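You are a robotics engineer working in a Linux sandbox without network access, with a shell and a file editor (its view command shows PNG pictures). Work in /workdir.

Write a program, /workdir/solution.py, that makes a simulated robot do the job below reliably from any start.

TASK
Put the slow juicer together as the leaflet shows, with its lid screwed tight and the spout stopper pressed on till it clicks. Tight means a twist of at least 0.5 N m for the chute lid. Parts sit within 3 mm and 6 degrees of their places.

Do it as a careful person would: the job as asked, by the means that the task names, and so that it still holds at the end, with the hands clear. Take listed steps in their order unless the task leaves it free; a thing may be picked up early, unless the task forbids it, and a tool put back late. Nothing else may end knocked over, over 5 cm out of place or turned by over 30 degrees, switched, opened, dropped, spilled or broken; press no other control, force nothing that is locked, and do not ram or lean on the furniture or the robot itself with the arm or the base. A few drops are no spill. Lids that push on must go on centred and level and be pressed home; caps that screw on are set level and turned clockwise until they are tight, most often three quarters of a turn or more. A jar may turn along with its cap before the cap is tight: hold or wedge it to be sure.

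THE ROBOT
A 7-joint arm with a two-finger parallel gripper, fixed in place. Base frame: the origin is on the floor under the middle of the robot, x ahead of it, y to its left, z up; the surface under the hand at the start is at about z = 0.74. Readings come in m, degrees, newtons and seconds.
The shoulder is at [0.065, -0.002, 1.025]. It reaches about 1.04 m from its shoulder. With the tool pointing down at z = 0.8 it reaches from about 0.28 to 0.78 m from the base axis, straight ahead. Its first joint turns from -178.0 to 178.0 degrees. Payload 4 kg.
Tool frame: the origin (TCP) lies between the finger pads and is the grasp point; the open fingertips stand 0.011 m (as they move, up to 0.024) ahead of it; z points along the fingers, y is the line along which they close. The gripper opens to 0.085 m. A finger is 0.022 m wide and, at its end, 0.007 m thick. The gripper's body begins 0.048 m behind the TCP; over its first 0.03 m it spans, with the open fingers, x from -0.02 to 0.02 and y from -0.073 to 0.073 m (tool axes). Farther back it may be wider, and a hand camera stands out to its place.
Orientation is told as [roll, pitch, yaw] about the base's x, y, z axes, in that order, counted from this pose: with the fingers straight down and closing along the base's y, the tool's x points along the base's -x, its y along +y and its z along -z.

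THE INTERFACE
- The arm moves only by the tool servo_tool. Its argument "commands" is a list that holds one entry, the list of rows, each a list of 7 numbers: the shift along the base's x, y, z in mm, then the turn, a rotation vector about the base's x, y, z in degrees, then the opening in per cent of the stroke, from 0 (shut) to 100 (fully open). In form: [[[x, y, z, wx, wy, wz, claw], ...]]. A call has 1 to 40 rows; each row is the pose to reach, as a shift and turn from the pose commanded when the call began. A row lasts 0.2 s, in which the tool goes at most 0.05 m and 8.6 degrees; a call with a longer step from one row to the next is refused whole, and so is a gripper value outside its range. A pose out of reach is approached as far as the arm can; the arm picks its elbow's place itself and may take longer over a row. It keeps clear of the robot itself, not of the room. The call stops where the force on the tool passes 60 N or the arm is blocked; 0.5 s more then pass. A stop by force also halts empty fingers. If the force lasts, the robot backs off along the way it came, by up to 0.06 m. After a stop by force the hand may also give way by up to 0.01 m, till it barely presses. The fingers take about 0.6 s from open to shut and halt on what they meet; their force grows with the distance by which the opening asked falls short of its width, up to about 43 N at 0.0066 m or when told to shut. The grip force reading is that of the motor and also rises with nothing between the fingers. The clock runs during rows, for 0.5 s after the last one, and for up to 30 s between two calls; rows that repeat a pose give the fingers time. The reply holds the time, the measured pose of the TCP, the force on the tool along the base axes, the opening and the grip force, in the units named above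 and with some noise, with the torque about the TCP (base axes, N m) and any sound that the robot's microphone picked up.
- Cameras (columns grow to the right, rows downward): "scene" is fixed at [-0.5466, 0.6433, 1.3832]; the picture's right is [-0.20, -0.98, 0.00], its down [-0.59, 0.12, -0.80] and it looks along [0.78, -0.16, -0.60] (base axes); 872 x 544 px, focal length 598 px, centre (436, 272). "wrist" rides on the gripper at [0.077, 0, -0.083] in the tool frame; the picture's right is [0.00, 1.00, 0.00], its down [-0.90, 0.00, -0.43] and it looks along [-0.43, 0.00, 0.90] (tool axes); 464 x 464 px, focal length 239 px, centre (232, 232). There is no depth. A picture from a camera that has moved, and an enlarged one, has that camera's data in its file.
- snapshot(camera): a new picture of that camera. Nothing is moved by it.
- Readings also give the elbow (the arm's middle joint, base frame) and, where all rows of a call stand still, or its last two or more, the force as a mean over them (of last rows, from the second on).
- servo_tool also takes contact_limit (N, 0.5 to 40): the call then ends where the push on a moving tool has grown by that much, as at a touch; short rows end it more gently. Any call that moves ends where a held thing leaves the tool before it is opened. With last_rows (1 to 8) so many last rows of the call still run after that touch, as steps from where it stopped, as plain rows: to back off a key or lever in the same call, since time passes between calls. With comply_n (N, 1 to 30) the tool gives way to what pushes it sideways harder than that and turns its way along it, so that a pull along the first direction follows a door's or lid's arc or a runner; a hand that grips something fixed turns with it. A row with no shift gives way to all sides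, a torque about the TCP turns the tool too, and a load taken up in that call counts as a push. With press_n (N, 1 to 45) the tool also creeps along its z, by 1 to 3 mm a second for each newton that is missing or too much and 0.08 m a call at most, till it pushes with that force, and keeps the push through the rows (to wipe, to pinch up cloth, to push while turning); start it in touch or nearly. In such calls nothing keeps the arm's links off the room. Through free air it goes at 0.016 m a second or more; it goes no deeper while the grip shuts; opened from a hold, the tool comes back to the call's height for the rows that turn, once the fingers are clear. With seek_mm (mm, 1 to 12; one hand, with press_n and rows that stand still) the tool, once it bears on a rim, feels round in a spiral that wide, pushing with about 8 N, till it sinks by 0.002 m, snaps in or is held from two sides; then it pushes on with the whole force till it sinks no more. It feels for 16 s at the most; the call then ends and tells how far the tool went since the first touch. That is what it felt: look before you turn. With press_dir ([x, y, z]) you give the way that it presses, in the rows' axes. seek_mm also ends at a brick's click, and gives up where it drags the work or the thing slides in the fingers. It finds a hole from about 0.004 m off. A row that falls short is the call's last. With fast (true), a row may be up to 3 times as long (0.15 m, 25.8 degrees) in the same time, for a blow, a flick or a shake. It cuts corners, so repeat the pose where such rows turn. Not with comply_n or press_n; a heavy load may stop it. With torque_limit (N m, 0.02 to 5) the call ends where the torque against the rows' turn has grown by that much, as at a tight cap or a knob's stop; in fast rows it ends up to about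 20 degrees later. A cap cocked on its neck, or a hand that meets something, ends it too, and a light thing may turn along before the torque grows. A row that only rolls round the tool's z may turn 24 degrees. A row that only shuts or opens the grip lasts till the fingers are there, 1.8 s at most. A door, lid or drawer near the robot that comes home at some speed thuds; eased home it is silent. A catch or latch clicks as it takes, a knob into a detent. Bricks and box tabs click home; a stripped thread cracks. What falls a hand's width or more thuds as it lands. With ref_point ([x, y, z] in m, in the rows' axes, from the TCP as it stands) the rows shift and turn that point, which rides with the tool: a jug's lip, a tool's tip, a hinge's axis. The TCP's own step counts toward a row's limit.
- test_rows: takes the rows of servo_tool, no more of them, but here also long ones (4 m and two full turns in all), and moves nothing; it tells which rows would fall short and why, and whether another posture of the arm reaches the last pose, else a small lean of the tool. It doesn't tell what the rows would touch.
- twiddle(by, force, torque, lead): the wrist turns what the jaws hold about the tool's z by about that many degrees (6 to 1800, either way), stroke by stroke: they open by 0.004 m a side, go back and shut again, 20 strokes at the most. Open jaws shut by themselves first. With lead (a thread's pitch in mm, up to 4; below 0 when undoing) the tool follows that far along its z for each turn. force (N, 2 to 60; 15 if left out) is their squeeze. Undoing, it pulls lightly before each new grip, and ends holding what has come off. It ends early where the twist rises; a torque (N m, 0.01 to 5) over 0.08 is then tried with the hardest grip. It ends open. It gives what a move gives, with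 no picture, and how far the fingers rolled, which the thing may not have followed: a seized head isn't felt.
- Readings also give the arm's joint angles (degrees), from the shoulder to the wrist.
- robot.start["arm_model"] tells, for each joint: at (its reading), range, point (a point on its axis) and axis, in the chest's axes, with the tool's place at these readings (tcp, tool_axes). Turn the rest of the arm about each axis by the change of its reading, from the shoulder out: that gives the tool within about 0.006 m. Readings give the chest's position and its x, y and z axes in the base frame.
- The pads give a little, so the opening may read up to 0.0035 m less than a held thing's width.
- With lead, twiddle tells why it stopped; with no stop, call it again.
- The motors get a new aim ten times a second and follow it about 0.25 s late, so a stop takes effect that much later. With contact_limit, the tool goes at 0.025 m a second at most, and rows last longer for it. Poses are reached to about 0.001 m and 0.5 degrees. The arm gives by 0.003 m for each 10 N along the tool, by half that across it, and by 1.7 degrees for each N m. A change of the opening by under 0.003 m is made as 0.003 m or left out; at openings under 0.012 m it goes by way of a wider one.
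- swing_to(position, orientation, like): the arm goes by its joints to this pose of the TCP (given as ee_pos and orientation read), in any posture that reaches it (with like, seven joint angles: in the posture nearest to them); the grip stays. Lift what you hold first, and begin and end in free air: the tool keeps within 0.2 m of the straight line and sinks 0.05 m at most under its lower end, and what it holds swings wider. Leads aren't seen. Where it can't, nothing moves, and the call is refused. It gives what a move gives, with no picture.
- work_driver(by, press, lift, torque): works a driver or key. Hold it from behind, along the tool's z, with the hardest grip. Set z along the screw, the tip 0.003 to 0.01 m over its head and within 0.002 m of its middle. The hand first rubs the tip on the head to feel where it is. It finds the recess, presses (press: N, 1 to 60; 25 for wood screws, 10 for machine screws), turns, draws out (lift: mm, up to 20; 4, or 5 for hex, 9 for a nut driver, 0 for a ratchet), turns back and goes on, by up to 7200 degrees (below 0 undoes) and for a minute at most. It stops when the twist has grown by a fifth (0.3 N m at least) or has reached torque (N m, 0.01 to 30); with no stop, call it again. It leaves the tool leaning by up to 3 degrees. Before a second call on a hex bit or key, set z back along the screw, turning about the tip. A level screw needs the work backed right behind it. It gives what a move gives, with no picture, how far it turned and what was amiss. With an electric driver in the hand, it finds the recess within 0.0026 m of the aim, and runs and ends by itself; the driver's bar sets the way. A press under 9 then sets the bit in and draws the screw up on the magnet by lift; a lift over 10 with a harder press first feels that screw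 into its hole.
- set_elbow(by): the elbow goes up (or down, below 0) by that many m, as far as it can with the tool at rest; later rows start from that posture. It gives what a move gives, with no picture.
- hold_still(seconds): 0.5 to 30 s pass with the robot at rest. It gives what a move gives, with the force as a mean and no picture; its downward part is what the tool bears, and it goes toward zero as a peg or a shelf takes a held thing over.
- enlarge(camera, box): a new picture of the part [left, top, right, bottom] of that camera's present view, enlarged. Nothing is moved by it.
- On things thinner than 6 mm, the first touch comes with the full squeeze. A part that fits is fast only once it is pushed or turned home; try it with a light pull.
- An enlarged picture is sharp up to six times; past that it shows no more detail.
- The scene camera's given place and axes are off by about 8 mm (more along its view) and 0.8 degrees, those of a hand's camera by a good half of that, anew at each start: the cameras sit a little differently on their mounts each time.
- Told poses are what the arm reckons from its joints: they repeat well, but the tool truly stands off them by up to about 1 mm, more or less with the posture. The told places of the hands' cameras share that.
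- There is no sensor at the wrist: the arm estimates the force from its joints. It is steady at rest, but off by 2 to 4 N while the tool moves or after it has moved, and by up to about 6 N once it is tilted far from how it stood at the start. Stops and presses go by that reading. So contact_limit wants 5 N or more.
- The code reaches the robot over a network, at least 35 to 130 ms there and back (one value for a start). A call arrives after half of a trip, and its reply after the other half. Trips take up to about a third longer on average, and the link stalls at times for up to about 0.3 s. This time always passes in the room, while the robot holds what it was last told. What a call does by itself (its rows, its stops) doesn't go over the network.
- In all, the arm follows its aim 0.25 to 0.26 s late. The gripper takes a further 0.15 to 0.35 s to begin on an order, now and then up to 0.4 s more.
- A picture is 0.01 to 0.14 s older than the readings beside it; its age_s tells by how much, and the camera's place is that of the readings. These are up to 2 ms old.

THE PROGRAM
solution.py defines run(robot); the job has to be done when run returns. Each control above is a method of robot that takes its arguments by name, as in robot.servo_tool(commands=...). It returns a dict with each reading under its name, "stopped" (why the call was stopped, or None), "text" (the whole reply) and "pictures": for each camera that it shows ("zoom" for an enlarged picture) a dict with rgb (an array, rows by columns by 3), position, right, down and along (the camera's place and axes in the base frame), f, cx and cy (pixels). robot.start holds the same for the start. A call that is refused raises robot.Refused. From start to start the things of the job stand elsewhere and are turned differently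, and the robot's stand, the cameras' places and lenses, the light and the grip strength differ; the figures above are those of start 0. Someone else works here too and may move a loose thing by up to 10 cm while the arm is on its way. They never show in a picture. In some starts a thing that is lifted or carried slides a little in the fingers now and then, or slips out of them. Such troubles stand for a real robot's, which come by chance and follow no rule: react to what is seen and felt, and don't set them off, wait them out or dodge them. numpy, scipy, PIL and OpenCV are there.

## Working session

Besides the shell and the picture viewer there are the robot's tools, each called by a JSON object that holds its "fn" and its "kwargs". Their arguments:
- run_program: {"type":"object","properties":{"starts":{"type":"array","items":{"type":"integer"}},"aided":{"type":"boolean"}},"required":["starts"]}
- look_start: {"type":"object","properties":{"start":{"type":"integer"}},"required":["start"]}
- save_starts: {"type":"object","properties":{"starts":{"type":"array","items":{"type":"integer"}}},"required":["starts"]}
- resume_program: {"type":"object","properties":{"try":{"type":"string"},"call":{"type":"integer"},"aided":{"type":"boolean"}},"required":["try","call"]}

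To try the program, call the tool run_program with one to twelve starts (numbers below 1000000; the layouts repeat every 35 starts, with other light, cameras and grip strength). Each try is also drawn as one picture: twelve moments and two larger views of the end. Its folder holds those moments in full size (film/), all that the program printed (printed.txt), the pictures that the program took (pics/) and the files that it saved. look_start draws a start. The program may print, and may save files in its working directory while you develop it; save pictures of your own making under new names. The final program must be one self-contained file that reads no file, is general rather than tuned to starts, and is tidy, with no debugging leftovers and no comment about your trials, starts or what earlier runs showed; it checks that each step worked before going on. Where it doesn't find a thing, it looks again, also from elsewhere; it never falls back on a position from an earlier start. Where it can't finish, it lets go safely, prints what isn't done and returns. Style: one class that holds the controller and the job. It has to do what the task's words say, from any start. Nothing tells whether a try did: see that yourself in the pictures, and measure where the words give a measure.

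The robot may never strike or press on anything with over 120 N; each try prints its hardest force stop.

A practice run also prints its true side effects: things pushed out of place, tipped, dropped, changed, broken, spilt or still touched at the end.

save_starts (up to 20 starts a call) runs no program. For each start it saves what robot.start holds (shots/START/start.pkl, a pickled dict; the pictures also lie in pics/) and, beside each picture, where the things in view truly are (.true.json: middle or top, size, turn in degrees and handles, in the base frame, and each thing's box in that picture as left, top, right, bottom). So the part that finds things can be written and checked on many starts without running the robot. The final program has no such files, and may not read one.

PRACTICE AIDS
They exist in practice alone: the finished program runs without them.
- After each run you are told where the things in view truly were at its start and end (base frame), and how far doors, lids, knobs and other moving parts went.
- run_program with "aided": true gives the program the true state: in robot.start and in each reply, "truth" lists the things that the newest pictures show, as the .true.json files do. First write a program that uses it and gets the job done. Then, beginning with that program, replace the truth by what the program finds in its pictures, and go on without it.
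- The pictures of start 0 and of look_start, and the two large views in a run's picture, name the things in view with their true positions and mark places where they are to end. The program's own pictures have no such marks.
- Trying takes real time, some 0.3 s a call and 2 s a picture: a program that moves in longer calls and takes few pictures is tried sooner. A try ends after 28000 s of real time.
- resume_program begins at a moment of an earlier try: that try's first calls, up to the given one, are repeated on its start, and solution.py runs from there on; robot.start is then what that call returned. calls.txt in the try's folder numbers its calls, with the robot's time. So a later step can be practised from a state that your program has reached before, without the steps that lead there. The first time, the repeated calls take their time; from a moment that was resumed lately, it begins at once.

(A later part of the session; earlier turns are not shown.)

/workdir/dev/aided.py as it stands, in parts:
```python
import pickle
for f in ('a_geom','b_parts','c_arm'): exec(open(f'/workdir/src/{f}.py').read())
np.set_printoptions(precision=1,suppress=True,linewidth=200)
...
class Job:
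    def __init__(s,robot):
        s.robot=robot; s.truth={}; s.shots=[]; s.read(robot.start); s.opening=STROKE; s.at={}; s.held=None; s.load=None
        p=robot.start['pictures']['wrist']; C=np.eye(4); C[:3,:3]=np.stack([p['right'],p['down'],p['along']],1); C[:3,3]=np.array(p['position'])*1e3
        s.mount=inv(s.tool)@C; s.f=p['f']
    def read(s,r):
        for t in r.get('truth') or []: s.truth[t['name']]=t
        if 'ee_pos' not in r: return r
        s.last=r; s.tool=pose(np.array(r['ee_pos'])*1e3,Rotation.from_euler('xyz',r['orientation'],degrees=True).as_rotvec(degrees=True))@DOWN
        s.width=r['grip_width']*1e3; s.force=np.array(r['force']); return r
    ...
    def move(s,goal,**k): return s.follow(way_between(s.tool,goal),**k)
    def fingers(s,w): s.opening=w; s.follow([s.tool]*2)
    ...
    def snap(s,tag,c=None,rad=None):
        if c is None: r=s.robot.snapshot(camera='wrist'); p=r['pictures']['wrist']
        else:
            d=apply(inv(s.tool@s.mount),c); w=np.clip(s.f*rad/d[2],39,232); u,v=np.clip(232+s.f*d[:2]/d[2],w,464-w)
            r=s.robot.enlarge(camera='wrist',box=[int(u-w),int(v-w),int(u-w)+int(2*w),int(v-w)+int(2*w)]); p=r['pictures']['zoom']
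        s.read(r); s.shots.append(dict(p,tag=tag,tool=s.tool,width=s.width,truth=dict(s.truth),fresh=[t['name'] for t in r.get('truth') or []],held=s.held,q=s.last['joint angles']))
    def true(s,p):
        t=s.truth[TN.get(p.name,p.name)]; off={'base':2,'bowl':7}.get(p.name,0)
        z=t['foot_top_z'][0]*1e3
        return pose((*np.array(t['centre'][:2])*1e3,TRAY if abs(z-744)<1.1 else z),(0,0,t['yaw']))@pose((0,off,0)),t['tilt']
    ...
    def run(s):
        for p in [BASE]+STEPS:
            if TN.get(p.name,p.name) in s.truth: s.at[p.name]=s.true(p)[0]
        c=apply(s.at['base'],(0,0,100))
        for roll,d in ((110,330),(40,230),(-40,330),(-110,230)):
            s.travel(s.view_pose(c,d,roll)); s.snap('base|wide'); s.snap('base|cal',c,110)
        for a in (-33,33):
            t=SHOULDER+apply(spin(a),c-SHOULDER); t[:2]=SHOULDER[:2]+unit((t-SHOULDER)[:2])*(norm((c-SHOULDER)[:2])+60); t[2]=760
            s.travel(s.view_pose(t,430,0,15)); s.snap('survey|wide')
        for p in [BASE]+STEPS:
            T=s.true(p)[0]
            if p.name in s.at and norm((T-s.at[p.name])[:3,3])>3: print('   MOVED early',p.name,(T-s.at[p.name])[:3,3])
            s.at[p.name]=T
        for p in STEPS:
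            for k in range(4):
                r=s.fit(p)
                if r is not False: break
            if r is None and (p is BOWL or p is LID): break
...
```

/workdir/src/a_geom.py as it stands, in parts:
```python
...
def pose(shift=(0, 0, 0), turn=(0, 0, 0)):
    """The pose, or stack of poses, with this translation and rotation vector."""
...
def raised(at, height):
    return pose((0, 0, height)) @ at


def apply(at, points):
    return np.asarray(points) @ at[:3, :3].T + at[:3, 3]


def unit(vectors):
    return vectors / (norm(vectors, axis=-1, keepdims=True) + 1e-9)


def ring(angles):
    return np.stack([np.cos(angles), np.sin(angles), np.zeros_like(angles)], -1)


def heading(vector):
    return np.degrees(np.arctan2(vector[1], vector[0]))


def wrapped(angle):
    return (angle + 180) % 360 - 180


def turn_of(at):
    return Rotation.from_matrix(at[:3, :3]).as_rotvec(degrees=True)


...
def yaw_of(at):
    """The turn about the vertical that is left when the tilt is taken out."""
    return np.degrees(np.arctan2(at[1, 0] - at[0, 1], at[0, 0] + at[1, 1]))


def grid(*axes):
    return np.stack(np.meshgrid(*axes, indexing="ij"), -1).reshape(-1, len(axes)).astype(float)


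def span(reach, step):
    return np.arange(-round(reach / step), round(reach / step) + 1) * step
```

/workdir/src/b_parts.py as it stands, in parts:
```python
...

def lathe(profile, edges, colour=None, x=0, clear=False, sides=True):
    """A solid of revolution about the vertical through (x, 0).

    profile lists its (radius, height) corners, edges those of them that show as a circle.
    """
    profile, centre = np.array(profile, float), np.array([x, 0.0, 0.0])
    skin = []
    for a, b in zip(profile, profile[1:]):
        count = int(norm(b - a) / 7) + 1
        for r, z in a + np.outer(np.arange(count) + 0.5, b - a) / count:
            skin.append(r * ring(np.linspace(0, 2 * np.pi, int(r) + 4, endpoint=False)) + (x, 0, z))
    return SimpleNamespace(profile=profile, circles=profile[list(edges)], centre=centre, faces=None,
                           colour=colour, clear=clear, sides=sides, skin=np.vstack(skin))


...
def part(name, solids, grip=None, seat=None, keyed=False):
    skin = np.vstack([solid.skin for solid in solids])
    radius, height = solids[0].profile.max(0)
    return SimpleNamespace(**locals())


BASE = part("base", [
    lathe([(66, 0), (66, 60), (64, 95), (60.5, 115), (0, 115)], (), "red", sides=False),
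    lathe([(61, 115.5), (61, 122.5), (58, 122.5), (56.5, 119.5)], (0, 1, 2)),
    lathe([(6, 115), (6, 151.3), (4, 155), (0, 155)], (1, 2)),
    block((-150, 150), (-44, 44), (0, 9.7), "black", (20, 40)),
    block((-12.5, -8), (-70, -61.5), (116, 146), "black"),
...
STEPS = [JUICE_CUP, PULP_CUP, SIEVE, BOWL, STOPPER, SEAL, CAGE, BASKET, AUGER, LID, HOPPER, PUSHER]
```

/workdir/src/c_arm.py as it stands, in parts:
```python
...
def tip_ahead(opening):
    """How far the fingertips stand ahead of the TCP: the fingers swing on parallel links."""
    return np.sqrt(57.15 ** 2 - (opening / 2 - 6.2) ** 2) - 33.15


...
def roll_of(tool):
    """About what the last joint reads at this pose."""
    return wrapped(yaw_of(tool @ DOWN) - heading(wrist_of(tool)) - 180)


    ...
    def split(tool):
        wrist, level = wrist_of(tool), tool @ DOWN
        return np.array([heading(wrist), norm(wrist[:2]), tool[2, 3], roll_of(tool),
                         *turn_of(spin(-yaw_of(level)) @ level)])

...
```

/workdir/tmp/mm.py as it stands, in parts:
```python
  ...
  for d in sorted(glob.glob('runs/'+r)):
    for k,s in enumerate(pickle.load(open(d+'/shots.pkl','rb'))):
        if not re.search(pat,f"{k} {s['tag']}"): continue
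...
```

{"fn": "resume_program", "kwargs": {"try": "014_start2", "call": 103, "aided": true}}

```text
start 2: the program ran to its end; ended at 170 s after 33 calls; force stops 0; side effects: none; picture: runs/017_start2/film.png
truly, at the start (base frame, m): juicer base middle [0.401, 0.494, 0.817], turned -48.0 degrees; juice cup middle [0.041, 0.715, 0.786], turned -36.0 degrees; pulp cup middle [-0.018, 0.638, 0.786], turned -36.0 degrees; foam sieve middle [0.111, 0.536, 0.756], turned -36.0 degrees; juicer bowl middle [0.166, 0.752, 0.781], turned -36.0 degrees; shaft seal middle [0.045, 0.585, 0.75], turned -36.0 degrees; wiper cage middle [0.645, 0.183, 0.773], turned -37.0 degrees; strainer basket middle [0.497, 0.219, 0.777], turned -37.0 degrees; pressing auger middle [0.513, 0.116, 0.774], turned -37.0 degrees; feed hopper middle [0.162, 0.618, 0.764], turned -36.0 degrees; fruit pusher middle [0.592, 0.079, 0.792], turned -37.0 degrees; spout stopper middle [0.073, 0.636, 0.753], turned -36.0 degrees; chute lid middle [0.588, 0.32, 0.784], turned -37.0 degrees
truly, at the end (base frame, m): juicer base middle [0.401, 0.494, 0.817], turned -48.0 degrees; juice cup middle [0.33, 0.577, 0.792], turned -31.0 degrees; pulp cup middle [0.475, 0.415, 0.792], turned -49.0 degrees; foam sieve middle [0.33, 0.578, 0.831], turned -28.0 degrees; juicer bowl middle [0.396, 0.491, 0.893], turned -49.0 degrees; shaft seal middle [0.045, 0.585, 0.75], turned -36.0 degrees; wiper cage middle [0.645, 0.183, 0.773], turned -37.0 degrees; strainer basket middle [0.497, 0.219, 0.777], turned -37.0 degrees; pressing auger middle [0.513, 0.116, 0.774], turned -37.0 degrees; feed hopper middle [0.162, 0.618, 0.764], turned -36.0 degrees; fruit pusher middle [0.592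, 0.079, 0.792], turned -37.0 degrees; spout stopper middle [0.344, 0.561, 0.899], turned -47.0 degrees; chute lid middle [0.588, 0.32, 0.784], turned -37.0 degrees; juicer bowl tray middle [0.114, 0.68, 0.748], turned -36.0 degrees; juicer leaflet middle [0.635, 0.725, 0.873], turned -57.0 degrees
s [-87.5   1.   65.3] F [ 2.1 -2.6  1.3]  bowl tilt 0 stopper [0.893, 0.912] 0
up [-87.5   0.7 110.1] F [ 0.6 -0.4 -0.7]  bowl tilt 0 stopper [0.89, 0.908] 0
at [-80.4   2.   77.6] F [-0.2  0.5  0. ]  bowl tilt 0 stopper [0.89, 0.908] 0
. [-78.4   2.5  77.8] F [-0.5  0.8  0.2]  bowl tilt 0 stopper [0.89, 0.908] 0
. [-76.1   2.2  78.8] F [-0.3 -0.9  0. ]  bowl tilt 0 stopper [0.89, 0.908] 0
. [-75.    2.1  78.1] F [-0.6 -0.9  0. ]  bowl tilt 0 stopper [0.89, 0.908] 0
. [-74.1   1.4  78.2] F [-3.8 -0.5  0.8]  bowl tilt 0 stopper [0.89, 0.908] 0
. [-73.3   1.3  79.2] F [-6.2 -0.2  1.1]  bowl tilt 1 stopper [0.892, 0.91] 1
. [-73.4   1.4  78.9] F [-7.3 -0.   2.6]  bowl tilt 1 stopper [0.891, 0.91] 1
. [-73.3   1.2  78.3] F [-7.4 -0.4  3.9]  bowl tilt 0 stopper [0.891, 0.909] 0
. [-73.7   1.5  77.6] F [-9.3 -0.8  4.9]  bowl tilt 0 stopper [0.891, 0.909] 0
. [-73.6   1.2  77.2] F [-10.5   0.3   5.8]  bowl tilt 0 stopper [0.89, 0.908] 0
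. [-73.3   1.3  77.1] F [-10.1  -0.1   7.7]  bowl tilt 0 stopper [0.89, 0.908] 0
. [-73.2   1.4  77. ] F [-10.7  -1.3   9.6]  bowl tilt 0 stopper [0.89, 0.908] 0
. [-73.    1.4  77. ] F [-11.6  -2.   11.1]  bowl tilt 0 stopper [0.89, 0.908] 0
. [-73.    1.4  76.9] F [-11.4  -2.8  13.7]  bowl tilt 0 stopper [0.89, 0.908] 0
. [-72.8   1.4  76.9] F [-12.7  -1.5  14.7]  bowl tilt 0 stopper [0.89, 0.908] 1
. [-72.7   1.5  76.8] F [-13.4  -2.5  17.3]  bowl tilt 0 stopper [0.89, 0.908] 1
. [-72.4   1.5  76.6] F [-14.4  -3.1  18.5]  bowl tilt 0 stopper [0.89, 0.908] 1
. [-72.3   1.5  76.5] F [-15.7  -2.   20.6]  bowl tilt 0 stopper [0.89, 0.908] 1
. [-72.2   1.4  76.5] F [-15.6  -2.4  21.9]  bowl tilt 0 stopper [0.89, 0.908] 1
. [-72.1   1.5  76.4] F [-16.7  -3.1  23.3]  bowl tilt 0 stopper [0.89, 0.908] 2
e [-72.1   1.5  76.4] F [-16.7  -3.1  23.3]  bowl tilt 0 stopper [0.89, 0.908] 2
e [-79.4   1.7 115.7] F [ 0.4 -0.6 -0.3]  bowl tilt 0 stopper [0.89, 0.908] 0
```

```bash
cd /workdir; grep -A4 '^spout' runs/014_start16/printed.txt | cut -c1-100; for k in 0 2; do t=$(grep '^wiper' runs/014_start$k/printed.txt | awk '{print $3}'); grep " $t s" runs/014_start$k/calls.txt; done; cat > solution.py <<'E'
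import sys; sys.path.insert(0,'/workdir/dev')
from aided import *
def run(robot):
    s=Job.__new__(Job); s.robot=robot; s.truth={}; s.shots=[]; s.read(robot.start); s.opening=0; s.held=None
    s.read(robot.snapshot(camera='scene')); s.snap('a')
    B=s.true(BOWL)[0]; c=s.true(STOPPER)[0][:3,3]
    def log(t):
        print(t,apply(inv(B),s.tool[:3,3]),'F',s.force@B[:3,:3],s.last.get('heard',''),'bowl',s.truth['juicer bowl']['tilt'],'stopper',s.truth['spout stopper']['foot_top_z'],s.truth['spout stopper']['tilt'])
    T=min((B@pose((0,0,52+24+4),(0,0,a))@DOWN for a in (0,180)),key=lambda T:abs(roll_of(T))); T[:2,3]=c[:2]
    s.move(raised(T,60)); s.move(T); s.move(T); log('at')
    def step(dx,dz): return s.read(robot.servo_tool(commands=[[[*(B[:2,0]*dx),-dz,0,0,0,0]]]))
    for i in range(22):
        r=step(0,1.7); log('.')
        if r.get('heard') or s.force[2]>45: break
    s.move(raised(s.tool,60)); log('e')
E
```

```text
spout stopper 111.6 lean 0 costs 0.0 0.0 rolls 8 -32
   w 20.8 20.8 F 36 in hand [-0.4 -1.1  0.8] tilt 0 q [-40.  78.  58. -20.] [-29.  77.  70. -45.]
   heard snap 131.1
   short 2.8 [ 0.5  1.8 -2.4]
   push 24 None -31.78756597091657 34.8 [ -7.7   4.1 -12.6]
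130 164.7 s servo_tool
131 164.7 s enlarge
151 198.7 s servo_tool
152 198.7 s enlarge
```

{"fn": "resume_program", "kwargs": {"try": "014_start0", "call": 130, "aided": true}}

```text
start 0: the program ran to its end; ended at 186 s after 28 calls; force stops 0; side effects: none; picture: runs/018_start0/film.png
truly, at the start (base frame, m): juicer base middle [0.235, 0.514, 0.817], turned 27.0 degrees; juice cup middle [-0.053, 0.732, 0.786], turned -44.0 degrees; pulp cup middle [-0.122, 0.664, 0.786], turned -44.0 degrees; foam sieve middle [-0.009, 0.545, 0.756], turned -44.0 degrees; juicer bowl middle [0.075, 0.751, 0.781], turned -44.0 degrees; shaft seal middle [-0.068, 0.602, 0.75], turned -44.0 degrees; wiper cage middle [0.523, 0.226, 0.773], turned -61.0 degrees; strainer basket middle [0.403, 0.319, 0.777], turned -61.0 degrees; pressing auger middle [0.375, 0.218, 0.774], turned -61.0 degrees; feed hopper middle [0.053, 0.618, 0.764], turned -44.0 degrees; fruit pusher middle [0.432, 0.153, 0.792], turned -61.0 degrees; spout stopper middle [-0.033, 0.649, 0.753], turned -44.0 degrees; chute lid middle [0.526, 0.375, 0.784], turned -61.0 degrees
truly, at the end (base frame, m): juicer base middle [0.236, 0.514, 0.817], turned 27.0 degrees; juice cup middle [0.139, 0.467, 0.792], turned -83.0 degrees; pulp cup middle [0.331, 0.566, 0.792], turned -93.0 degrees; foam sieve middle [0.138, 0.467, 0.831], turned -73.0 degrees; juicer bowl middle [0.238, 0.51, 0.893], turned 25.0 degrees; shaft seal middle [0.235, 0.516, 0.881], turned -56.0 degrees; wiper cage middle [0.523, 0.226, 0.773], turned -61.0 degrees; strainer basket middle [0.403, 0.319, 0.777], turned -61.0 degrees; pressing auger middle [0.375, 0.218, 0.774], turned -61.0 degrees;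 feed hopper middle [0.053, 0.618, 0.764], turned -44.0 degrees; fruit pusher middle [0.432, 0.153, 0.792], turned -61.0 degrees; spout stopper middle [0.156, 0.479, 0.899], turned -112.0 degrees; chute lid middle [0.526, 0.375, 0.784], turned -61.0 degrees; juicer bowl tray middle [0.015, 0.687, 0.748], turned -44.0 degrees; juicer tray middle [0.476, 0.28, 0.748], turned -61.0 degrees
at [-86.6  -0.   79.9] F [-0.4  1.2  0.9]  bowl 0 stopper [0.89, 0.908] 0
. [-86.1  -0.3  78.5] F [-0.3  1.3  1.1]  bowl 0 stopper [0.89, 0.908] 0
. [-86.3  -0.1  77.1] F [-0.7  1.3  2.8]  bowl 0 stopper [0.89, 0.908] 0
. [-86.3  -0.1  77.1] F [-0.9  0.8  5.6]  bowl 0 stopper [0.89, 0.908] 0
. [-86.3   0.1  77. ] F [-1.4  0.1  9. ]  bowl 0 stopper [0.89, 0.908] 0
. [-86.3   0.2  76.9] F [-1.6 -0.4 10.7]  bowl 0 stopper [0.89, 0.908] 0
. [-86.4   0.3  76.8] F [-2.6 -1.1 14.1]  bowl 0 stopper [0.89, 0.908] 1
. [-86.5   0.4  76.7] F [-2.9 -1.9 15.9]  bowl 0 stopper [0.89, 0.908] 1
. [-86.7   0.4  76.3] F [-3.9 -2.5 18.9]  bowl 1 stopper [0.889, 0.908] 1
. [-86.8   0.3  76. ] F [-5.1 -2.5 20.9]  bowl 1 stopper [0.889, 0.908] 1
. [-87.2   0.5  75.5] F [-5.8 -3.1 23.6]  bowl 2 stopper [0.888, 0.907] 1
. [-87.8   0.7  74.7] F [-6.3 -3.5 25. ]  bowl 3 stopper [0.888, 0.906] 1
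. [-88.4   0.8  73.5] F [-7.3 -2.7 25.3]  bowl 4 stopper [0.887, 0.905] 1
. [-88.8   2.9  70.5] F [-7.9 -0.5 24. ]  bowl 9 stopper [0.883, 0.902] 1
. [-89.    3.1  70.2] F [-8.1 -0.6 25.2]  bowl 9 stopper [0.883, 0.902] 2
. [-89.1   3.2  69.8] F [-8.2 -0.7 26.6]  bowl 10 stopper [0.883, 0.901] 2
. [-89.2   3.6  69.4] F [-10.3  -1.1  29.8]  bowl 10 stopper [0.882, 0.901] 3
. [-89.4   3.7  68.9] F [-10.7  -1.5  32.3]  bowl 11 stopper [0.882, 0.901] 3
. [-89.6   4.   68.5] F [-10.9  -2.3  33.9]  bowl 11 stopper [0.881, 0.901] 3
. [-89.9   4.3  68.1] F [-11.6  -2.6  35.3]  bowl 12 stopper [0.881, 0.9] 4
. [-90.1   4.6  67.6] F [-13.3  -2.9  38.7]  bowl 13 stopper [0.88, 0.9] 4
. [-90.5   4.6  67.1] F [-12.6  -1.6  39.7]  bowl 13 stopper [0.88, 0.899] 5
. [-90.7   5.   66.7] F [-13.6  -1.8  41.6]  bowl 14 stopper [0.879, 0.899] 5
   off by 25.05474007049324 [74.2, 28.4, -7.1, 86.0, 3.9, 65.8, -55.0]
e [-86.7  -0.1 102.5] F [0.8 0.5 0.3]  bowl 0 stopper [0.89, 0.908] 0
```

{"fn": "resume_program", "kwargs": {"try": "014_start2", "call": 151, "aided": true}}

```text
start 2: the program ran to its end; ended at 216 s after 22 calls; force stops 0; side effects: none; picture: runs/019_start2/film.png
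truly, at the start (base frame, m): juicer base middle [0.401, 0.494, 0.817], turned -48.0 degrees; juice cup middle [0.041, 0.715, 0.786], turned -36.0 degrees; pulp cup middle [-0.018, 0.638, 0.786], turned -36.0 degrees; foam sieve middle [0.111, 0.536, 0.756], turned -36.0 degrees; juicer bowl middle [0.166, 0.752, 0.781], turned -36.0 degrees; shaft seal middle [0.045, 0.585, 0.75], turned -36.0 degrees; wiper cage middle [0.645, 0.183, 0.773], turned -37.0 degrees; strainer basket middle [0.497, 0.219, 0.777], turned -37.0 degrees; pressing auger middle [0.513, 0.116, 0.774], turned -37.0 degrees; feed hopper middle [0.162, 0.618, 0.764], turned -36.0 degrees; fruit pusher middle [0.592, 0.079, 0.792], turned -37.0 degrees; spout stopper middle [0.073, 0.636, 0.753], turned -36.0 degrees; chute lid middle [0.588, 0.32, 0.784], turned -37.0 degrees
truly, at the end (base frame, m): juicer base middle [0.401, 0.494, 0.817], turned -48.0 degrees; juice cup middle [0.33, 0.577, 0.792], turned -31.0 degrees; pulp cup middle [0.475, 0.415, 0.792], turned -49.0 degrees; foam sieve middle [0.329, 0.578, 0.831], turned -28.0 degrees; juicer bowl middle [0.398, 0.492, 0.893], turned -49.0 degrees; shaft seal middle [0.402, 0.496, 0.869], turned -79.0 degrees; wiper cage middle [0.645, 0.183, 0.773], turned -37.0 degrees; strainer basket middle [0.497, 0.219, 0.777], turned -37.0 degrees; pressing auger middle [0.513, 0.116, 0.774], turned -37.0 degrees; feed hopper middle [0.162, 0.618, 0.764], turned -36.0 degrees; fruit pusher middle [0.592, 0.079, 0.792], turned -37.0 degrees; spout stopper middle [0.346, 0.562, 0.898], turned -45.0 degrees; chute lid middle [0.588, 0.32, 0.784], turned -37.0 degrees; juicer bowl tray middle [0.114, 0.68, 0.748], turned -36.0 degrees; juicer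 leaflet middle [0.635, 0.725, 0.873], turned -57.0 degrees
at [-86.1  -1.6  80.7] F [-0.9 -0.4 -0.1]  bowl 0 stopper [0.89, 0.908] 0
. [-86.4  -1.4  79. ] F [-0.4 -1.2 -0.3]  bowl 0 stopper [0.89, 0.908] 0
. [-86.4  -1.5  77.3] F [-0.5 -1.3 -0.6]  bowl 0 stopper [0.89, 0.908] 0
. [-86.1  -1.7  76.5] F [-0.8 -0.9  2.2]  bowl 0 stopper [0.89, 0.908] 0
. [-86.2  -1.5  76.4] F [-0.5 -1.4  4.4]  bowl 0 stopper [0.89, 0.908] 0
. [-86.3  -1.4  76.4] F [-0.1 -2.4  7. ]  bowl 0 stopper [0.89, 0.908] 0
. [-86.3  -1.4  76.3] F [ 0.2 -2.8  8.4]  bowl 0 stopper [0.89, 0.908] 0
. [-86.3  -1.4  76.3] F [ 0.5 -3.7 10.8]  bowl 0 stopper [0.89, 0.908] 0
. [-86.4  -1.4  76.2] F [ 1.  -4.5 13.5]  bowl 0 stopper [0.89, 0.908] 0
. [-86.4  -1.4  76.1] F [ 1.1 -4.9 14.8]  bowl 0 stopper [0.89, 0.908] 1
. [-86.5  -1.4  76. ] F [ 1.4 -5.7 17.4]  bowl 0 stopper [0.89, 0.908] 1
. [-87.   -1.1  76. ] F [ 1.6 -6.2 18.7]  bowl 0 stopper [0.89, 0.908] 1
. [-87.1  -1.1  75.9] F [ 1.8 -7.  21.2]  bowl 1 stopper [0.889, 0.908] 1
. [-87.2  -1.1  75.7] F [ 2.  -7.4 22.6]  bowl 1 stopper [0.889, 0.908] 1
. [-87.3  -1.1  75.3] F [ 1.5 -8.2 25. ]  bowl 1 stopper [0.889, 0.907] 1
. [-87.8  -1.3  74.7] F [ 0.5 -7.8 25.2]  bowl 2 stopper [0.888, 0.907] 2
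. [-88.1  -1.7  73.3] F [ 1.5 -7.  27.1] snap bowl 3 stopper [0.887, 0.905] 2
   off by 21.170025980144803 [61.9, 48.9, -2.7, 45.7, 2.2, 85.3, 66.0]
e [-86.5  -1.3 112.2] F [0.3 0.  0.1]  bowl 0 stopper [0.889, 0.907] 0
```

```bash
cd /workdir; cat > dev/press.py <<'E'
from aided import *
def go(robot,mode):
    s=Job.__new__(Job); s.robot=robot; s.truth={}; s.shots=[]; s.read(robot.start); s.opening=0; s.held=None
    s.read(robot.snapshot(camera='scene')); s.snap('a')
    B=s.true(BOWL)[0]
    def log(t):
        print(t,apply(inv(B),s.tool[:3,3]),turn_of(inv(B)@s.tool@inv(T)@B),'F',s.force@B[:3,:3],s.width,s.last.get('heard',''),'bowl',s.truth['juicer bowl']['tilt'],'st',s.truth['spout stopper']['foot_top_z'][0],s.truth['spout stopper']['tilt'])
    c=s.tool[:3,3].copy(); s.fingers(32); s.move(raised(s.tool,45))
    T=min((B@pose((0,0,52+24+3),(0,0,a)) @DOWN for a in ((90,-90) if mode=='C' else (0,180))),key=lambda T:abs(roll_of(T))); T[:2,3]=c[:2]+B[:2,0]*(8 if mode=='C' else -3)
    s.opening=19 if mode=='C' else 0; s.move(raised(T,25)); s.move(T,contact_limit=8); s.move(T); log('at'); F0=s.force
    def step(d): return s.read(robot.servo_tool(commands=[[[*(B[:3,:3]@d),0,0,0,100*s.opening/STROKE]]]))
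    tot=0
    for i in range(26):
        F=(s.force-F0)@B[:3,:3]
        want=max(11,.42*(F[2]+3)) if mode=='C' else .6*(F[2]+3)*(F[2]>2)
        d=np.array([np.clip(.7*(want+F[0]),-3,4),np.clip(.6*F[1],-2,2),0 if mode=='C' and -F[0]<8 else -2.2]); tot=tot+d
        r=step(d); log('.')
        if r.get('heard') or F[2]>42: break
    step(-tot); log('b'); s.move(raised(s.tool,40)); log('e')
E
cat > solution.py <<'E'
import sys; sys.path.insert(0,'/workdir/dev')
from press import go
def run(robot): go(robot,'C')
E
```

```text
(no output)
```

{"fn": "resume_program", "kwargs": {"try": "014_start0", "call": 87, "aided": true}}

```text
start 0: the program ran to its end; ended at 137 s after 22 calls; force stops 0; side effects: none; picture: runs/020_start0/film.png
truly, at the start (base frame, m): juicer base middle [0.235, 0.514, 0.817], turned 27.0 degrees; juice cup middle [-0.053, 0.732, 0.786], turned -44.0 degrees; pulp cup middle [-0.122, 0.664, 0.786], turned -44.0 degrees; foam sieve middle [-0.009, 0.545, 0.756], turned -44.0 degrees; juicer bowl middle [0.075, 0.751, 0.781], turned -44.0 degrees; shaft seal middle [-0.068, 0.602, 0.75], turned -44.0 degrees; wiper cage middle [0.523, 0.226, 0.773], turned -61.0 degrees; strainer basket middle [0.403, 0.319, 0.777], turned -61.0 degrees; pressing auger middle [0.375, 0.218, 0.774], turned -61.0 degrees; feed hopper middle [0.053, 0.618, 0.764], turned -44.0 degrees; fruit pusher middle [0.432, 0.153, 0.792], turned -61.0 degrees; spout stopper middle [-0.033, 0.649, 0.753], turned -44.0 degrees; chute lid middle [0.526, 0.375, 0.784], turned -61.0 degrees
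truly, at the end (base frame, m): juicer base middle [0.236, 0.514, 0.817], turned 27.0 degrees; juice cup middle [0.139, 0.467, 0.792], turned -83.0 degrees; pulp cup middle [0.331, 0.566, 0.792], turned -93.0 degrees; foam sieve middle [0.138, 0.467, 0.831], turned -73.0 degrees; juicer bowl middle [0.236, 0.51, 0.893], turned 27.0 degrees; shaft seal middle [-0.068, 0.602, 0.75], turned -44.0 degrees; wiper cage middle [0.523, 0.226, 0.773], turned -61.0 degrees; strainer basket middle [0.403, 0.319, 0.777], turned -61.0 degrees; pressing auger middle [0.375, 0.218, 0.774], turned -61.0 degrees; feed hopper middle [0.053, 0.618, 0.764], turned -44.0 degrees; fruit pusher middle [0.432, 0.153, 0.792], turned -61.0 degrees; spout stopper middle [0.155, 0.476, 0.898], turned -102.0 degrees; chute lid middle [0.526, 0.375, 0.784], turned -61.0 degrees; juicer bowl tray middle [0.015, 0.687, 0.748], turned -44.0 degrees; juicer tray middle [0.476, 0.28, 0.748], turned -61.0 degrees
at [-79.4  -0.7  79.5] [0.3 0.1 0. ] F [-0.3 -0.1  2.2] 18.9  bowl 0 st 0.89 0
. [-76.3  -0.3  78.7] [0.3 0.1 0.1] F [-4.   0.3  2. ] 18.5  bowl 0 st 0.89 0
. [-74.3   0.3  80.4] [ 0.   0.  -0.1] F [-8.7 -1.2  4.2] 18.1  bowl 1 st 0.892 1
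. [-74.2   0.4  79.7] [0.1 0.  0.1] F [-10.9  -0.9   6.2] 18.1  bowl 0 st 0.891 0
. [-73.3   0.5  78.2] [ 0.2 -0.1 -0. ] F [-9.6 -1.4  9.8] 18.5  bowl 0 st 0.89 0
. [-73.1   0.5  78.2] [ 0.2 -0.1  0.1] F [-11.5  -1.9  12.9] 18.9  bowl 0 st 0.89 0
. [-73.1   0.4  78.1] [ 0.3 -0.1  0.2] F [-10.9   0.7  15.5] 18.9  bowl 0 st 0.89 0
. [-73.1   0.4  78. ] [ 0.3 -0.1  0.2] F [-12.3  -1.3  19.5] 19.099999999999998  bowl 0 st 0.89 0
. [-73.1   0.4  77.9] [ 0.4 -0.1  0.2] F [-11.7  -0.5  22.4] 19.099999999999998  bowl 0 st 0.89 0
. [-73.1   0.4  77.9] [ 0.4 -0.1  0.2] F [-12.1  -1.3  25.7] 19.099999999999998  bowl 0 st 0.89 0
. [-73.1   0.3  77.7] [ 0.6 -0.2  0.3] F [-11.5  -1.1  30.8] 19.099999999999998  bowl 0 st 0.89 0
. [-73.2   0.2  77.5] [ 0.7 -0.2  0.3] F [-13.1  -0.9  33.6] 19.099999999999998  bowl 0 st 0.89 1
. [-72.8   0.2  77.1] [ 0.8 -0.2  0.3] F [-14.7  -1.3  36.4] 19.5  bowl 0 st 0.888 4
. [-72.9  -0.2  76.4] [ 0.8 -0.1  0.4] F [-16.   -0.9  39.1] 19.5 snap bowl 0 st 0.888 4
b [-78.6   0.1  78.8] [ 0.   0.  -0.1] F [0.1 0.  0.5] 18.9  bowl 0 st 0.889 0
e [-79.3  -0.  119.5] [ 0.1 -0.  -0.1] F [-0.5  1.7  1.2] 18.9  bowl 0 st 0.889 0
```

```bash
cd /workdir; sed -i "s/'C'/'D'/" solution.py
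```

```text
(no output)
```

{"fn": "resume_program", "kwargs": {"try": "014_start0", "call": 87, "aided": true}}

```text
start 0: the program ran to its end; ended at 132 s after 17 calls; force stops 0; side effects: none; picture: runs/021_start0/film.png
truly, at the start (base frame, m): juicer base middle [0.235, 0.514, 0.817], turned 27.0 degrees; juice cup middle [-0.053, 0.732, 0.786], turned -44.0 degrees; pulp cup middle [-0.122, 0.664, 0.786], turned -44.0 degrees; foam sieve middle [-0.009, 0.545, 0.756], turned -44.0 degrees; juicer bowl middle [0.075, 0.751, 0.781], turned -44.0 degrees; shaft seal middle [-0.068, 0.602, 0.75], turned -44.0 degrees; wiper cage middle [0.523, 0.226, 0.773], turned -61.0 degrees; strainer basket middle [0.403, 0.319, 0.777], turned -61.0 degrees; pressing auger middle [0.375, 0.218, 0.774], turned -61.0 degrees; feed hopper middle [0.053, 0.618, 0.764], turned -44.0 degrees; fruit pusher middle [0.432, 0.153, 0.792], turned -61.0 degrees; spout stopper middle [-0.033, 0.649, 0.753], turned -44.0 degrees; chute lid middle [0.526, 0.375, 0.784], turned -61.0 degrees
truly, at the end (base frame, m): juicer base middle [0.235, 0.514, 0.817], turned 27.0 degrees; juice cup middle [0.139, 0.467, 0.792], turned -83.0 degrees; pulp cup middle [0.331, 0.566, 0.792], turned -93.0 degrees; foam sieve middle [0.138, 0.467, 0.831], turned -73.0 degrees; juicer bowl middle [0.237, 0.51, 0.893], turned 26.0 degrees; shaft seal middle [-0.068, 0.602, 0.75], turned -44.0 degrees; wiper cage middle [0.523, 0.226, 0.773], turned -61.0 degrees; strainer basket middle [0.403, 0.319, 0.777], turned -61.0 degrees; pressing auger middle [0.375, 0.218, 0.774], turned -61.0 degrees; feed hopper middle [0.053, 0.618, 0.764], turned -44.0 degrees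; fruit pusher middle [0.432, 0.153, 0.792], turned -61.0 degrees; spout stopper middle [0.156, 0.479, 0.898], turned -103.0 degrees; chute lid middle [0.526, 0.375, 0.784], turned -61.0 degrees; juicer bowl tray middle [0.015, 0.687, 0.748], turned -44.0 degrees; juicer tray middle [0.476, 0.28, 0.748], turned -61.0 degrees
at [-89.8  -0.1  78.5] [-0.1  0.3 -0.3] F [-0.2 -0.4  0.8] 0.0  bowl 0 st 0.89 0
. [-89.9   0.1  78.1] [-0.1  0.2 -0.3] F [-1.  -0.9  3.2] 0.0  bowl 0 st 0.89 0
. [-89.3   0.1  77.8] [ 0.   0.2 -0.2] F [-2.4 -0.8  6.7] 0.0  bowl 0 st 0.89 0
. [-88.6   0.4  77.6] [ 0.1  0.1 -0.1] F [-4.9 -0.3  9.9] 0.0  bowl 0 st 0.89 0
. [-88.5   0.6  77.5] [-0.1  0.3  0. ] F [-8.7 -3.1 14.7] 0.0  bowl 0 st 0.89 1
. [-88.5   0.4  77.5] [0.2 0.3 0.2] F [-9.9 -1.4 17.3] 0.0  bowl 0 st 0.89 1
. [-88.4   0.4  77.4] [0.3 0.4 0.2] F [-11.3  -1.3  20.8] 0.0  bowl 0 st 0.89 1
. [-88.2   0.4  77.2] [0.3 0.6 0.4] F [-14.8  -1.8  24.6] 0.0  bowl 0 st 0.889 1
. [-88.3   0.2  76.3] [0.4 0.5 0.4] F [-17.3  -2.5  28.8] 0.0 snap bowl 0 st 0.888 1
b [-89.9  -0.1  79.1] [-0.2 -0.1 -0.1] F [-0.3 -0.4 -0.2] 0.0  bowl 0 st 0.889 0
e [-90.3  -0.6 119.1] [-0.1 -0.1 -0.2] F [-0.8  1.4  0.5] 0.0  bowl 0 st 0.889 0
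```

```bash
cd /workdir/src; cat > d_sight.py <<'E'
# ---------------------------------------------------------------- what a model looks like

def outline(solid, eye, spacing):
    """Points and tangents of the edges of a solid as seen from eye, hidden ones included."""
    points, tangents, lines = [np.zeros((0, 3))], [np.zeros((0, 3))], []
    if solid.faces is None:
        for r, z in solid.circles:
            angles = np.linspace(0, 2 * np.pi, max(20, int(2 * np.pi * r / spacing)), endpoint=False)
            points.append(solid.centre + r * ring(angles) + (0, 0, z))
            tangents.append(ring(angles + np.pi / 2))
        x, y, z = eye - solid.centre
        for (r0, z0), (r1, z1) in zip(solid.profile, solid.profile[1:]):
            if solid.sides and z1 > z0 + 5:
                grazing = (r0 + (r1 - r0) * (z - z0) / (z1 - z0)) / (np.hypot(x, y) + 1e-9)
                if abs(grazing) < 0.9:
                    for out in ring(np.arctan2(y, x) + np.arccos(grazing) * np.array([-1, 1])):
                        lines.append(solid.centre + [r0 * out + (0, 0, z0), r1 * out + (0, 0, z1)])
    else:
        rays = solid.corners - eye
        axes = np.linalg.svd(rays.mean(0)[None])[2]
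        hull = cv2.convexHull(np.float32(rays @ axes[1:].T / (rays @ axes[:1].T)), returnPoints=False)
        lines = zip(solid.corners[hull[:, 0]], solid.corners[np.roll(hull[:, 0], 1)])
    for a, b in lines:
        count = int(norm(b - a) / spacing + 0.7)
        points.append(a + np.outer(np.arange(count) + 0.5, b - a) / max(count, 1))
        tangents.append(np.tile(unit(b - a), (count, 1)))
    return np.vstack(points), np.vstack(tangents)


def hidden(solids, points, eye):
    """Which of the points the opaque solids hide from eye."""
    rays = unit(eye - points)
    result = np.zeros(len(points), bool)
    for solid in solids:
        if solid.faces is not None:
            slope = rays @ solid.faces[:, :3].T + 1e-12
            meet = -(points @ solid.faces[:, :3].T + solid.faces[:, 3] + 0.3) / slope
            result |= np.where(slope < 0, meet, 0).max(1) < np.where(slope > 0, meet, np.inf).min(1)
        elif not solid.clear:
            (r0, z0), (r1, z1) = solid.profile[:-1].T, solid.profile[1:].T + [[0], [0.01]]
            (x, y, z), (u, v, w) = (points - solid.centre).T[..., None], rays.T[..., None]
            flare = (r1 - r0) / (z1 - z0)
            radius = r0 + flare * (z - z0)
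            a, b = u * u + v * v - (flare * w) ** 2 + 1e-12, x * u + y * v - radius * flare * w
            square = b * b - a * (x * x + y * y - radius * radius)
            for sign in (-1, 1):
                meet = (sign * np.sqrt(np.maximum(square, 0)) - b) / a
                along = (z + meet * w - z0) / (z1 - z0)
                result |= ((square > 0) & (meet > 1) & (along > 0) & (along < 1)).any(1)
    return result


def visible_edges(thing, at, eye):
    """The edge points and tangents of a part at a pose that it does not hide itself."""
    eye = apply(inv(at), eye)
    points, tangents = map(np.vstack, zip(*[outline(s, eye, thing.radius / 11) for s in thing.solids]))
    seen = ~hidden(thing.solids, points, eye)
    return apply(at, points[seen]), tangents[seen] @ at[:3, :3].T


def hand_mask(view):
    """1 where the hand camera's picture is free of the fingers, else 0."""
    half, tip = view.opening / 2, tip_ahead(view.opening)
    mask = np.ones(view.image.shape[:2], np.uint8)
    pieces = [(12, [(half - 0.7, tip + 1), (half + 8, tip + 1), (half + 15, tip - 10),
                    (half + 15, tip - 50), (half - 0.7, tip - 50)]),
              (20, [(half - 1, tip - 39), (half + 14, tip - 36), (half + 33, tip - 45), (73, -75),
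                    (60, -95), (4, -80)]),
              (30, [(0, -65), (60, -65), (60, -90), (0, -90)])]
    for depth, corners in pieces:
        for side in (-1, 1):
            points = [(x, side * y, z) for y, z in corners for x in (-depth, depth)]
            pixels = np.clip(project(view, apply(view.tool, points)), -3e4, 3e4)
            cv2.fillConvexPoly(mask, cv2.convexHull(pixels.astype(np.int32)), 0)
    return mask.astype(np.float32)


# ---------------------------------------------------------------- what a picture shows

def camera_of(picture):
    """The pose that a picture tells of its camera."""
    axes = Rotation.from_matrix(np.transpose([picture[k] for k in ("right", "down", "along")]))
    return pose(1000 * np.array(picture["position"]), axes.as_rotvec(degrees=True))


def view_of(picture, **more):
    return SimpleNamespace(image=cv2.GaussianBlur(np.float32(picture["rgb"]), (0, 0), 0.7), maps={},
                           f=picture["f"], centre=(picture["cx"] - 0.5, picture["cy"] - 0.5), **more)


def mounted(view, mount):
    """Sets up a view of the hand camera for this pose of the camera on the tool."""
    view.camera, view.maps = view.tool @ mount, {}
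    view.free = hand_mask(view)
    return view


def project(view, points):
    local = apply(inv(view.camera), points)
    return np.float32(local[..., :2] / np.maximum(local[..., 2:], 1) * view.f + view.centre)


def sample(image, pixels):
    values = cv2.remap(image, pixels.reshape(len(pixels), -1, 2), None, cv2.INTER_LINEAR)
    return values.reshape(pixels.shape[:-1] + image.shape[2:])


def ramp(value, zero, one):
    return np.clip((value - zero) / (one - zero), 0, 1)


def colour_map(view, colour):
    """For each pixel, from 0 to 1, how well it fits the named colour."""
    if colour not in view.maps:
        hue, saturation, value = cv2.split(cv2.cvtColor(view.image / 255, cv2.COLOR_RGB2HSV))
        middle, half, saturations, values = COLOURS[colour]
        view.maps[colour] = np.float32(
            ramp(abs(wrapped(hue - middle)), half + 5, half) * view.free
            * ramp(saturation, *saturations) * ramp(value / np.percentile(value, 85), *values))
    return view.maps[colour]


def edge_maps(view, slack):
    """For 12 directions: is there such an edge within slack pixels, more than usual thereabouts?"""
    if slack not in view.maps:
        dx, dy = (cv2.Scharr(view.image, -1, *order) / 32 for order in ((1, 0), (0, 1)))
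        xx, xy, yy = (cv2.GaussianBlur(p.mean(2), (0, 0), 0.6) for p in (dx * dx, dx * dy, dy * dy))
        energy, across = xx + yy, np.degrees(np.arctan2(2 * xy, xx - yy))
        crest = ramp(energy / (cv2.GaussianBlur(energy, (0, 0), 2) + 1e-6), 0.6, 1.1)
        strength = crest * energy / (energy + 0.5 + 4 * np.percentile(energy, 35)) * view.free
        disc = cv2.getStructuringElement(cv2.MORPH_ELLIPSE, (2 * slack + 1,) * 2)
        maps = [cv2.dilate(np.float32(strength * np.exp(-(wrapped(across - 30 * k - 180) / 32) ** 2)), disc)
                for k in range(12)]
        maps = [(m - cv2.blur(m, (8 * slack + 13,) * 2)) * view.free for m in maps]
        view.maps[slack] = np.pad(np.array(maps)[:, 1:-1, 1:-1], ((0, 0), (1, 1), (1, 1)))
    return view.maps[slack]


def coloured_spots(thing, at):
    """Each colour of a part, with a few points that should show it."""
    return [(s.colour, apply(at, 0.92 * s.skin[::len(s.skin) // 37 + 1] + 0.08 * s.skin.mean(0)))
            for s in thing.solids if s.colour]


def scan(thing, views, at, shifts, step):
    """Scores the part at a pose moved by each of the shifts, which lie about step apart."""
    edges, colours, room = np.zeros((3, len(shifts)))
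    for view in views:
        height, width = view.free.shape
        middle = apply(at, (0, 0, thing.height / 2))
        if (abs(project(view, middle) - width / 2) > 0.65 * width).any():
            continue
        lens = np.array([[view.f, 0, view.centre[0] + 0.5], [0, view.f, view.centre[1] + 0.5], [0, 0, 1]])
        lens = lens @ inv(view.camera)[:3]
        moves = np.float32(lens[:, :3] @ shifts.T)[:, None]

        def pixels(points):
            u, v, w = np.float32(apply(lens, points).T)[..., None] + moves
            return (np.int32(np.clip(v / w, 0, height - 1)) * width + np.int32(np.clip(u / w, 0, width - 1)))

        points, tangents = visible_edges(thing, at, view.camera[:3, 3])
        points, tangents = points[::len(points) // 150 + 1], tangents[::len(points) // 150 + 1]
        direction = np.int32(np.round(heading((project(view, points + tangents) - project(view, points)).T) / 15))
        maps = edge_maps(view, int(np.clip(0.55 * step * view.f / apply(lens, middle)[2] + 0.4, 1, 9)))
        edges += maps.take(pixels(points) + direction[:, None] % 12 * width * height).mean(0)
        for colour, spots in coloured_spots(thing, at):
            where = pixels(spots)
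            colours += colour_map(view, colour).take(where).mean(0)
            room += view.free.take(where).mean(0)
    return edges * (colours + 0.02) / (room + 0.02)


def edge_offsets(thing, view, at, others, reach):
    """Looks across each edge of the model, up to reach mm, for the edge in the picture.

    Gives the points, the directions looked along, the offsets found and the trust in them.
    """
    eye = view.camera[:3, 3]
    points, tangents = visible_edges(thing, at, eye)
    seen = sample(view.free, project(view, points)) > 0.99
    for other, where in others:
        seen &= ~hidden(other.solids, apply(inv(where), points), apply(inv(where), eye))
    seen[0] = True
    points, tangents = points[seen], tangents[seen]
    normals = unit(np.cross(points - eye, tangents))
    pixel = max(norm(points.mean(0) - eye) / view.f, 0.12)
    reach = max(reach, 2 * pixel)
    steps = span(reach + 2 * pixel, pixel / 2)
    strip = (points[:, None, None] + steps[:, None, None] * normals[:, None, None]
             + span(3 * pixel, 1.5 * pixel)[:, None] * tangents[:, None, None])
    profile = sample(view.image, project(view, strip)).mean(2)
    slope = norm(profile[:, 4:] - profile[:, :-4], axis=2)
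    before, here, after = slope[:, :-2], slope[:, 1:-1], slope[:, 2:]
    offsets = steps[3:-3] + pixel / 4 * (after - before) / np.maximum(2 * here - before - after, 1e-6)
    trust = (here > before) * (here >= after) * here ** 2 / (here ** 2 + 25 + 0.1 * here.max(1)[:, None] ** 2)
    best = np.arange(len(points)), np.argmax(trust * np.exp(-(steps[3:-3] / reach) ** 2), 1)
    return SimpleNamespace(points=points, normals=normals, trust=trust[best], share=seen.mean(),
                           offsets=np.clip(offsets[best], -reach, reach), blur=np.hypot(0.25, 0.5 * pixel))


def refine(thing, views, at, freedom, others=(), reach=3.0, prior=None, mount_freedom=(1e-3,) * 6):
    """Pulls a pose onto the edges in the views by robust least squares.

    freedom tells how far it may stray from the prior along and about the base's axes, and
    mount_freedom the same of the camera on the tool. The result holds the pose, the camera's
    correction, the share of the part that is in sight and the quality of the match (0 to 1).
    """
    prior, nudge = at if prior is None else prior, np.eye(4)
    stiffness = np.diag(1 / np.square([*freedom, *mount_freedom]))
    for window in np.append(np.geomspace(reach, 1.0, 7), [1.0, 1.0]):
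        middle = apply(at, (0, 0, thing.height / 2))
        strayed = np.concatenate([middle - apply(prior, (0, 0, thing.height / 2)), turn_of(at @ inv(prior)),
                                  nudge[:3, 3], turn_of(nudge)])
        matrix, pull, fits, shares = stiffness.copy(), -stiffness @ strayed, [], []
        for view in views:
            view = SimpleNamespace(**{**vars(view), "camera": view.camera @ nudge})
            found = edge_offsets(thing, view, at, others, window)
            normals, eye, axes = found.normals, view.camera[:3, 3], view.camera[:3, :3]
            rows = np.hstack([normals, np.cross(found.points - middle, normals),
                              -normals @ axes, -np.cross(found.points - eye, normals) @ axes])
            fits.append(found.trust / (1 + (found.offsets / max(window / 1.5, 2 * found.blur)) ** 2) ** 2)
            weights = fits[-1] / found.blur ** 2 / 10
            matrix += rows.T * weights @ rows
            pull += rows.T @ (weights * found.offsets)
            shares.append(found.share)
        step = np.linalg.solve(matrix, pull)
        at = pose(middle + step[:3], step[3:6]) @ pose(-middle) @ at
        nudge = nudge @ pose(step[6:9], step[9:])
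    colours = room = 0.02
    for view in views:
        for colour, spots in coloured_spots(thing, at):
            seen = np.ones(len(spots), bool)
            for other, where in others:
                seen &= ~hidden(other.solids, apply(inv(where), spots), apply(inv(where), view.camera[:3, 3]))
            colours += np.mean(seen * sample(colour_map(view, colour), project(view, spots)))
            room += np.mean(seen * sample(view.free, project(view, spots)))
    fits = np.concatenate(fits)
    edges = fits.sum() / (len(fits) + 5)
    return SimpleNamespace(at=at, nudge=nudge, share=max(shares), edges=edges, colour=colours / room,
                           quality=edges * ramp(colours / room, 0.1, 0.6))


E
python - <<'E'
s=open('b_parts.py').read()
s=s.replace('''def lathe(''','''# A colour: its hue, how far the hue may differ, and the saturations and relative brightnesses
# at which it does not fit and at which it fits fully.
COLOURS = {
    "black": (0, 180, (-1, 0), (0.65, 0.45)),
    "pale": (0, 180, (0.6, 0.45), (0.3, 0.5)),
    "red": (0, 14, (0.35, 0.5), (0.05, 0.15)),
    "brown": (22, 10, (0.4, 0.55), (0.9, 0.7)),
    "yellow": (46, 10, (0.55, 0.7), (0.1, 0.2)),
    "green": (100, 35, (0.25, 0.4), (0.03, 0.1)),
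}


def lathe(''',1)
open('b_parts.py','w').write(s)
E
cat > /workdir/dev/off.py <<'E'
import pickle,glob,time,sys
for f in ('a_geom','b_parts','c_arm','d_sight'): exec(compile(open(f'/workdir/src/{f}.py').read(),f,'exec'))
np.set_printoptions(precision=2,suppress=True,linewidth=200)
TN={'base':'juicer base','bowl':'juicer bowl','auger':'pressing auger','hopper':'feed hopper','pusher':'fruit pusher'}
P={p.name:p for p in [BASE]+STEPS}
RUNS=sorted(glob.glob('/workdir/runs/01[34]_*'))
def load(d):
    S=pickle.load(open(d+'/shots.pkl','rb'))
    M=[inv(s['tool'])@camera_of(s) for s in S]
    told=pose(np.median([m[:3,3] for m in M],0),np.median([turn_of(m) for m in M],0))
    return S,told
def V(s,told,mount): return mounted(view_of(s,tool=camera_of(s)@inv(told),opening=s['width']),mount)
def true(s,p):
    t=s['truth'][TN.get(p.name,p.name)]; off={'base':2,'bowl':7}.get(p.name,0); z=t['foot_top_z'][0]*1e3
    if t['tilt']: z=t['centre'][2]*1e3-p.height/2
    return pose((*np.array(t['centre'][:2])*1e3,TRAY if abs(z-744)<1.1 else z),(0,0,t['yaw']))@pose((0,off,0))
def draw(view,items,text='',sc=1,others=()):
    im=np.uint8(view.image[:,:,::-1]).copy(); im[...,0][view.free<.5]=90
    im=cv2.resize(im,None,fx=sc,fy=sc,interpolation=cv2.INTER_CUBIC if sc>1 else cv2.INTER_AREA)
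    for p,at in items:
        f=edge_offsets(p,view,at,others,1.); q=f.trust/(1+(f.offsets/max(.67,2*f.blur))**2)**2
        for uv,k in zip(project(view,f.points),q): cv2.circle(im,tuple(np.int32(np.clip((uv+.5)*sc*16-8,-1e5,1e5))),14,(0,255,0) if k>.4 else (255,0,255),-1,cv2.LINE_AA,4)
    cv2.putText(im,text,(3,14),0,.45,(0,0,0),3); cv2.putText(im,text,(3,14),0,.45,(255,255,0),1); return im
def sheet(ims,cols,f='/workdir/tmp/a.png'):
    ims=list(ims)
    while len(ims)%cols: ims.append(ims[0]*0)
    cv2.imwrite(f,np.vstack([np.hstack(ims[i:i+cols]) for i in range(0,len(ims),cols)]))
E
cd /workdir; cat > tmp/t1.py <<'E'
import sys; sys.path.insert(0,'dev')
from off import *
TOP=part('top',BASE.solids[1:3]); ims=[]; out={}
for d in RUNS:
    S,told=load(d); t0=time.time()
    vs=[V(s,told,told) for s in S if s['tag']=='base|cal']; ws=[V(s,told,told) for s in S if s['tag']=='base|wide']; T=true(S[7],BASE)
    A=[];b=[]
    for v in vs:
        sh=grid(span(24,2),span(24,2),span(24,4))@v.camera[:3,:3].T
        sc=scan(TOP,[v],T,sh,2); r=refine(TOP,[v],pose(sh[sc.argmax()])@T,(20,20,20,.1,.1,.1),reach=1.5)
        A.append(np.c_[np.eye(3)[:,:2],-v.camera[:3,:3]]); b.append(r.at[:3,3]-(0,0,TABLE))
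    x=np.linalg.lstsq(np.vstack(A),np.concatenate(b),rcond=None)[0]; m=told@pose(x[2:]); at=T.copy(); at[:2,3]=x[:2]
    r=refine(BASE,[mounted(v,m) for v in vs+ws],at,(20,20,.3,.05,.05,5),reach=3,mount_freedom=(10,10,10,1,1,1)); m=m@r.nudge; e=inv(told)@m
    print(d[-8:],'lin',x[2:],'mount',e[:3,3],turn_of(e),'base err',(inv(T)@r.at)[:3,3],'%.1f'%yaw_of(inv(T)@r.at),'q %.2f %.2f t %.1f'%(r.edges,r.colour,time.time()-t0)); out[d]=m,r.at
    if len(ims)<4: ims+=[draw(mounted(v,m),[(BASE,r.at)],sc=1.7) for v in (vs[0],ws[1])]
sheet(ims,2); pickle.dump(out,open('tmp/mounts.pkl','wb'))
E
python tmp/t1.py
```

```text
_start17 lin [-1.38 -1.47 -2.62] mount [ 0.34 -1.02 -2.84] [ 0.01 -0.   -0.06] base err [1.14 0.6  0.01] 0.1 q 0.40 0.67 t 0.8
4_start0 lin [-1.28 -2.06 -3.85] mount [-1.21 -2.87 -4.64] [-0.02 -0.    0.01] base err [ 0.37  0.09 -0.  ] 0.0 q 0.44 0.68 t 0.7
4_start1 lin [9.42 2.16 2.24] mount [8.95 1.02 2.41] [-0.02 -0.    0.02] base err [-0.17 -0.47  0.01] -0.0 q 0.47 0.75 t 0.7
_start11 lin [1.89 5.09 3.73] mount [1.7  4.92 3.33] [-0.01  0.    0.01] base err [ 0.2   0.04 -0.  ] -0.0 q 0.56 0.74 t 0.7
_start16 lin [ 2.41 -0.55  1.34] mount [2.13 0.15 2.61] [ 0.01 -0.    0.04] base err [ 0.82  0.28 -0.  ] -0.1 q 0.51 0.71 t 0.8
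4_start2 lin [ -0.02   1.46 -11.44] mount [  0.06  -0.98 -13.42] [-0.02 -0.01  0.02] base err [ 0.32 -0.45  0.  ] -0.0 q 0.29 0.67 t 0.7
4_start3 lin [ 0.37 -2.66  2.84] mount [ 1.35 -3.71  2.48] [-0.02 -0.   -0.04] base err [-0.55 -0.4   0.  ] 0.0 q 0.38 0.73 t 0.8
4_start6 lin [-1.82 -5.53  2.16] mount [-2.07 -4.66  2.03] [ 0.01  0.02 -0.06] base err [ 0.1   0.23 -0.  ] 0.0 q 0.48 0.66 t 0.8
4_start9 lin [-2.32  0.88  9.84] mount [-1.07  0.4   9.54] [-0.01  0.01 -0.09] base err [-0.09 -0.63 -0.01] 0.1 q 0.41 0.67 t 0.7
```

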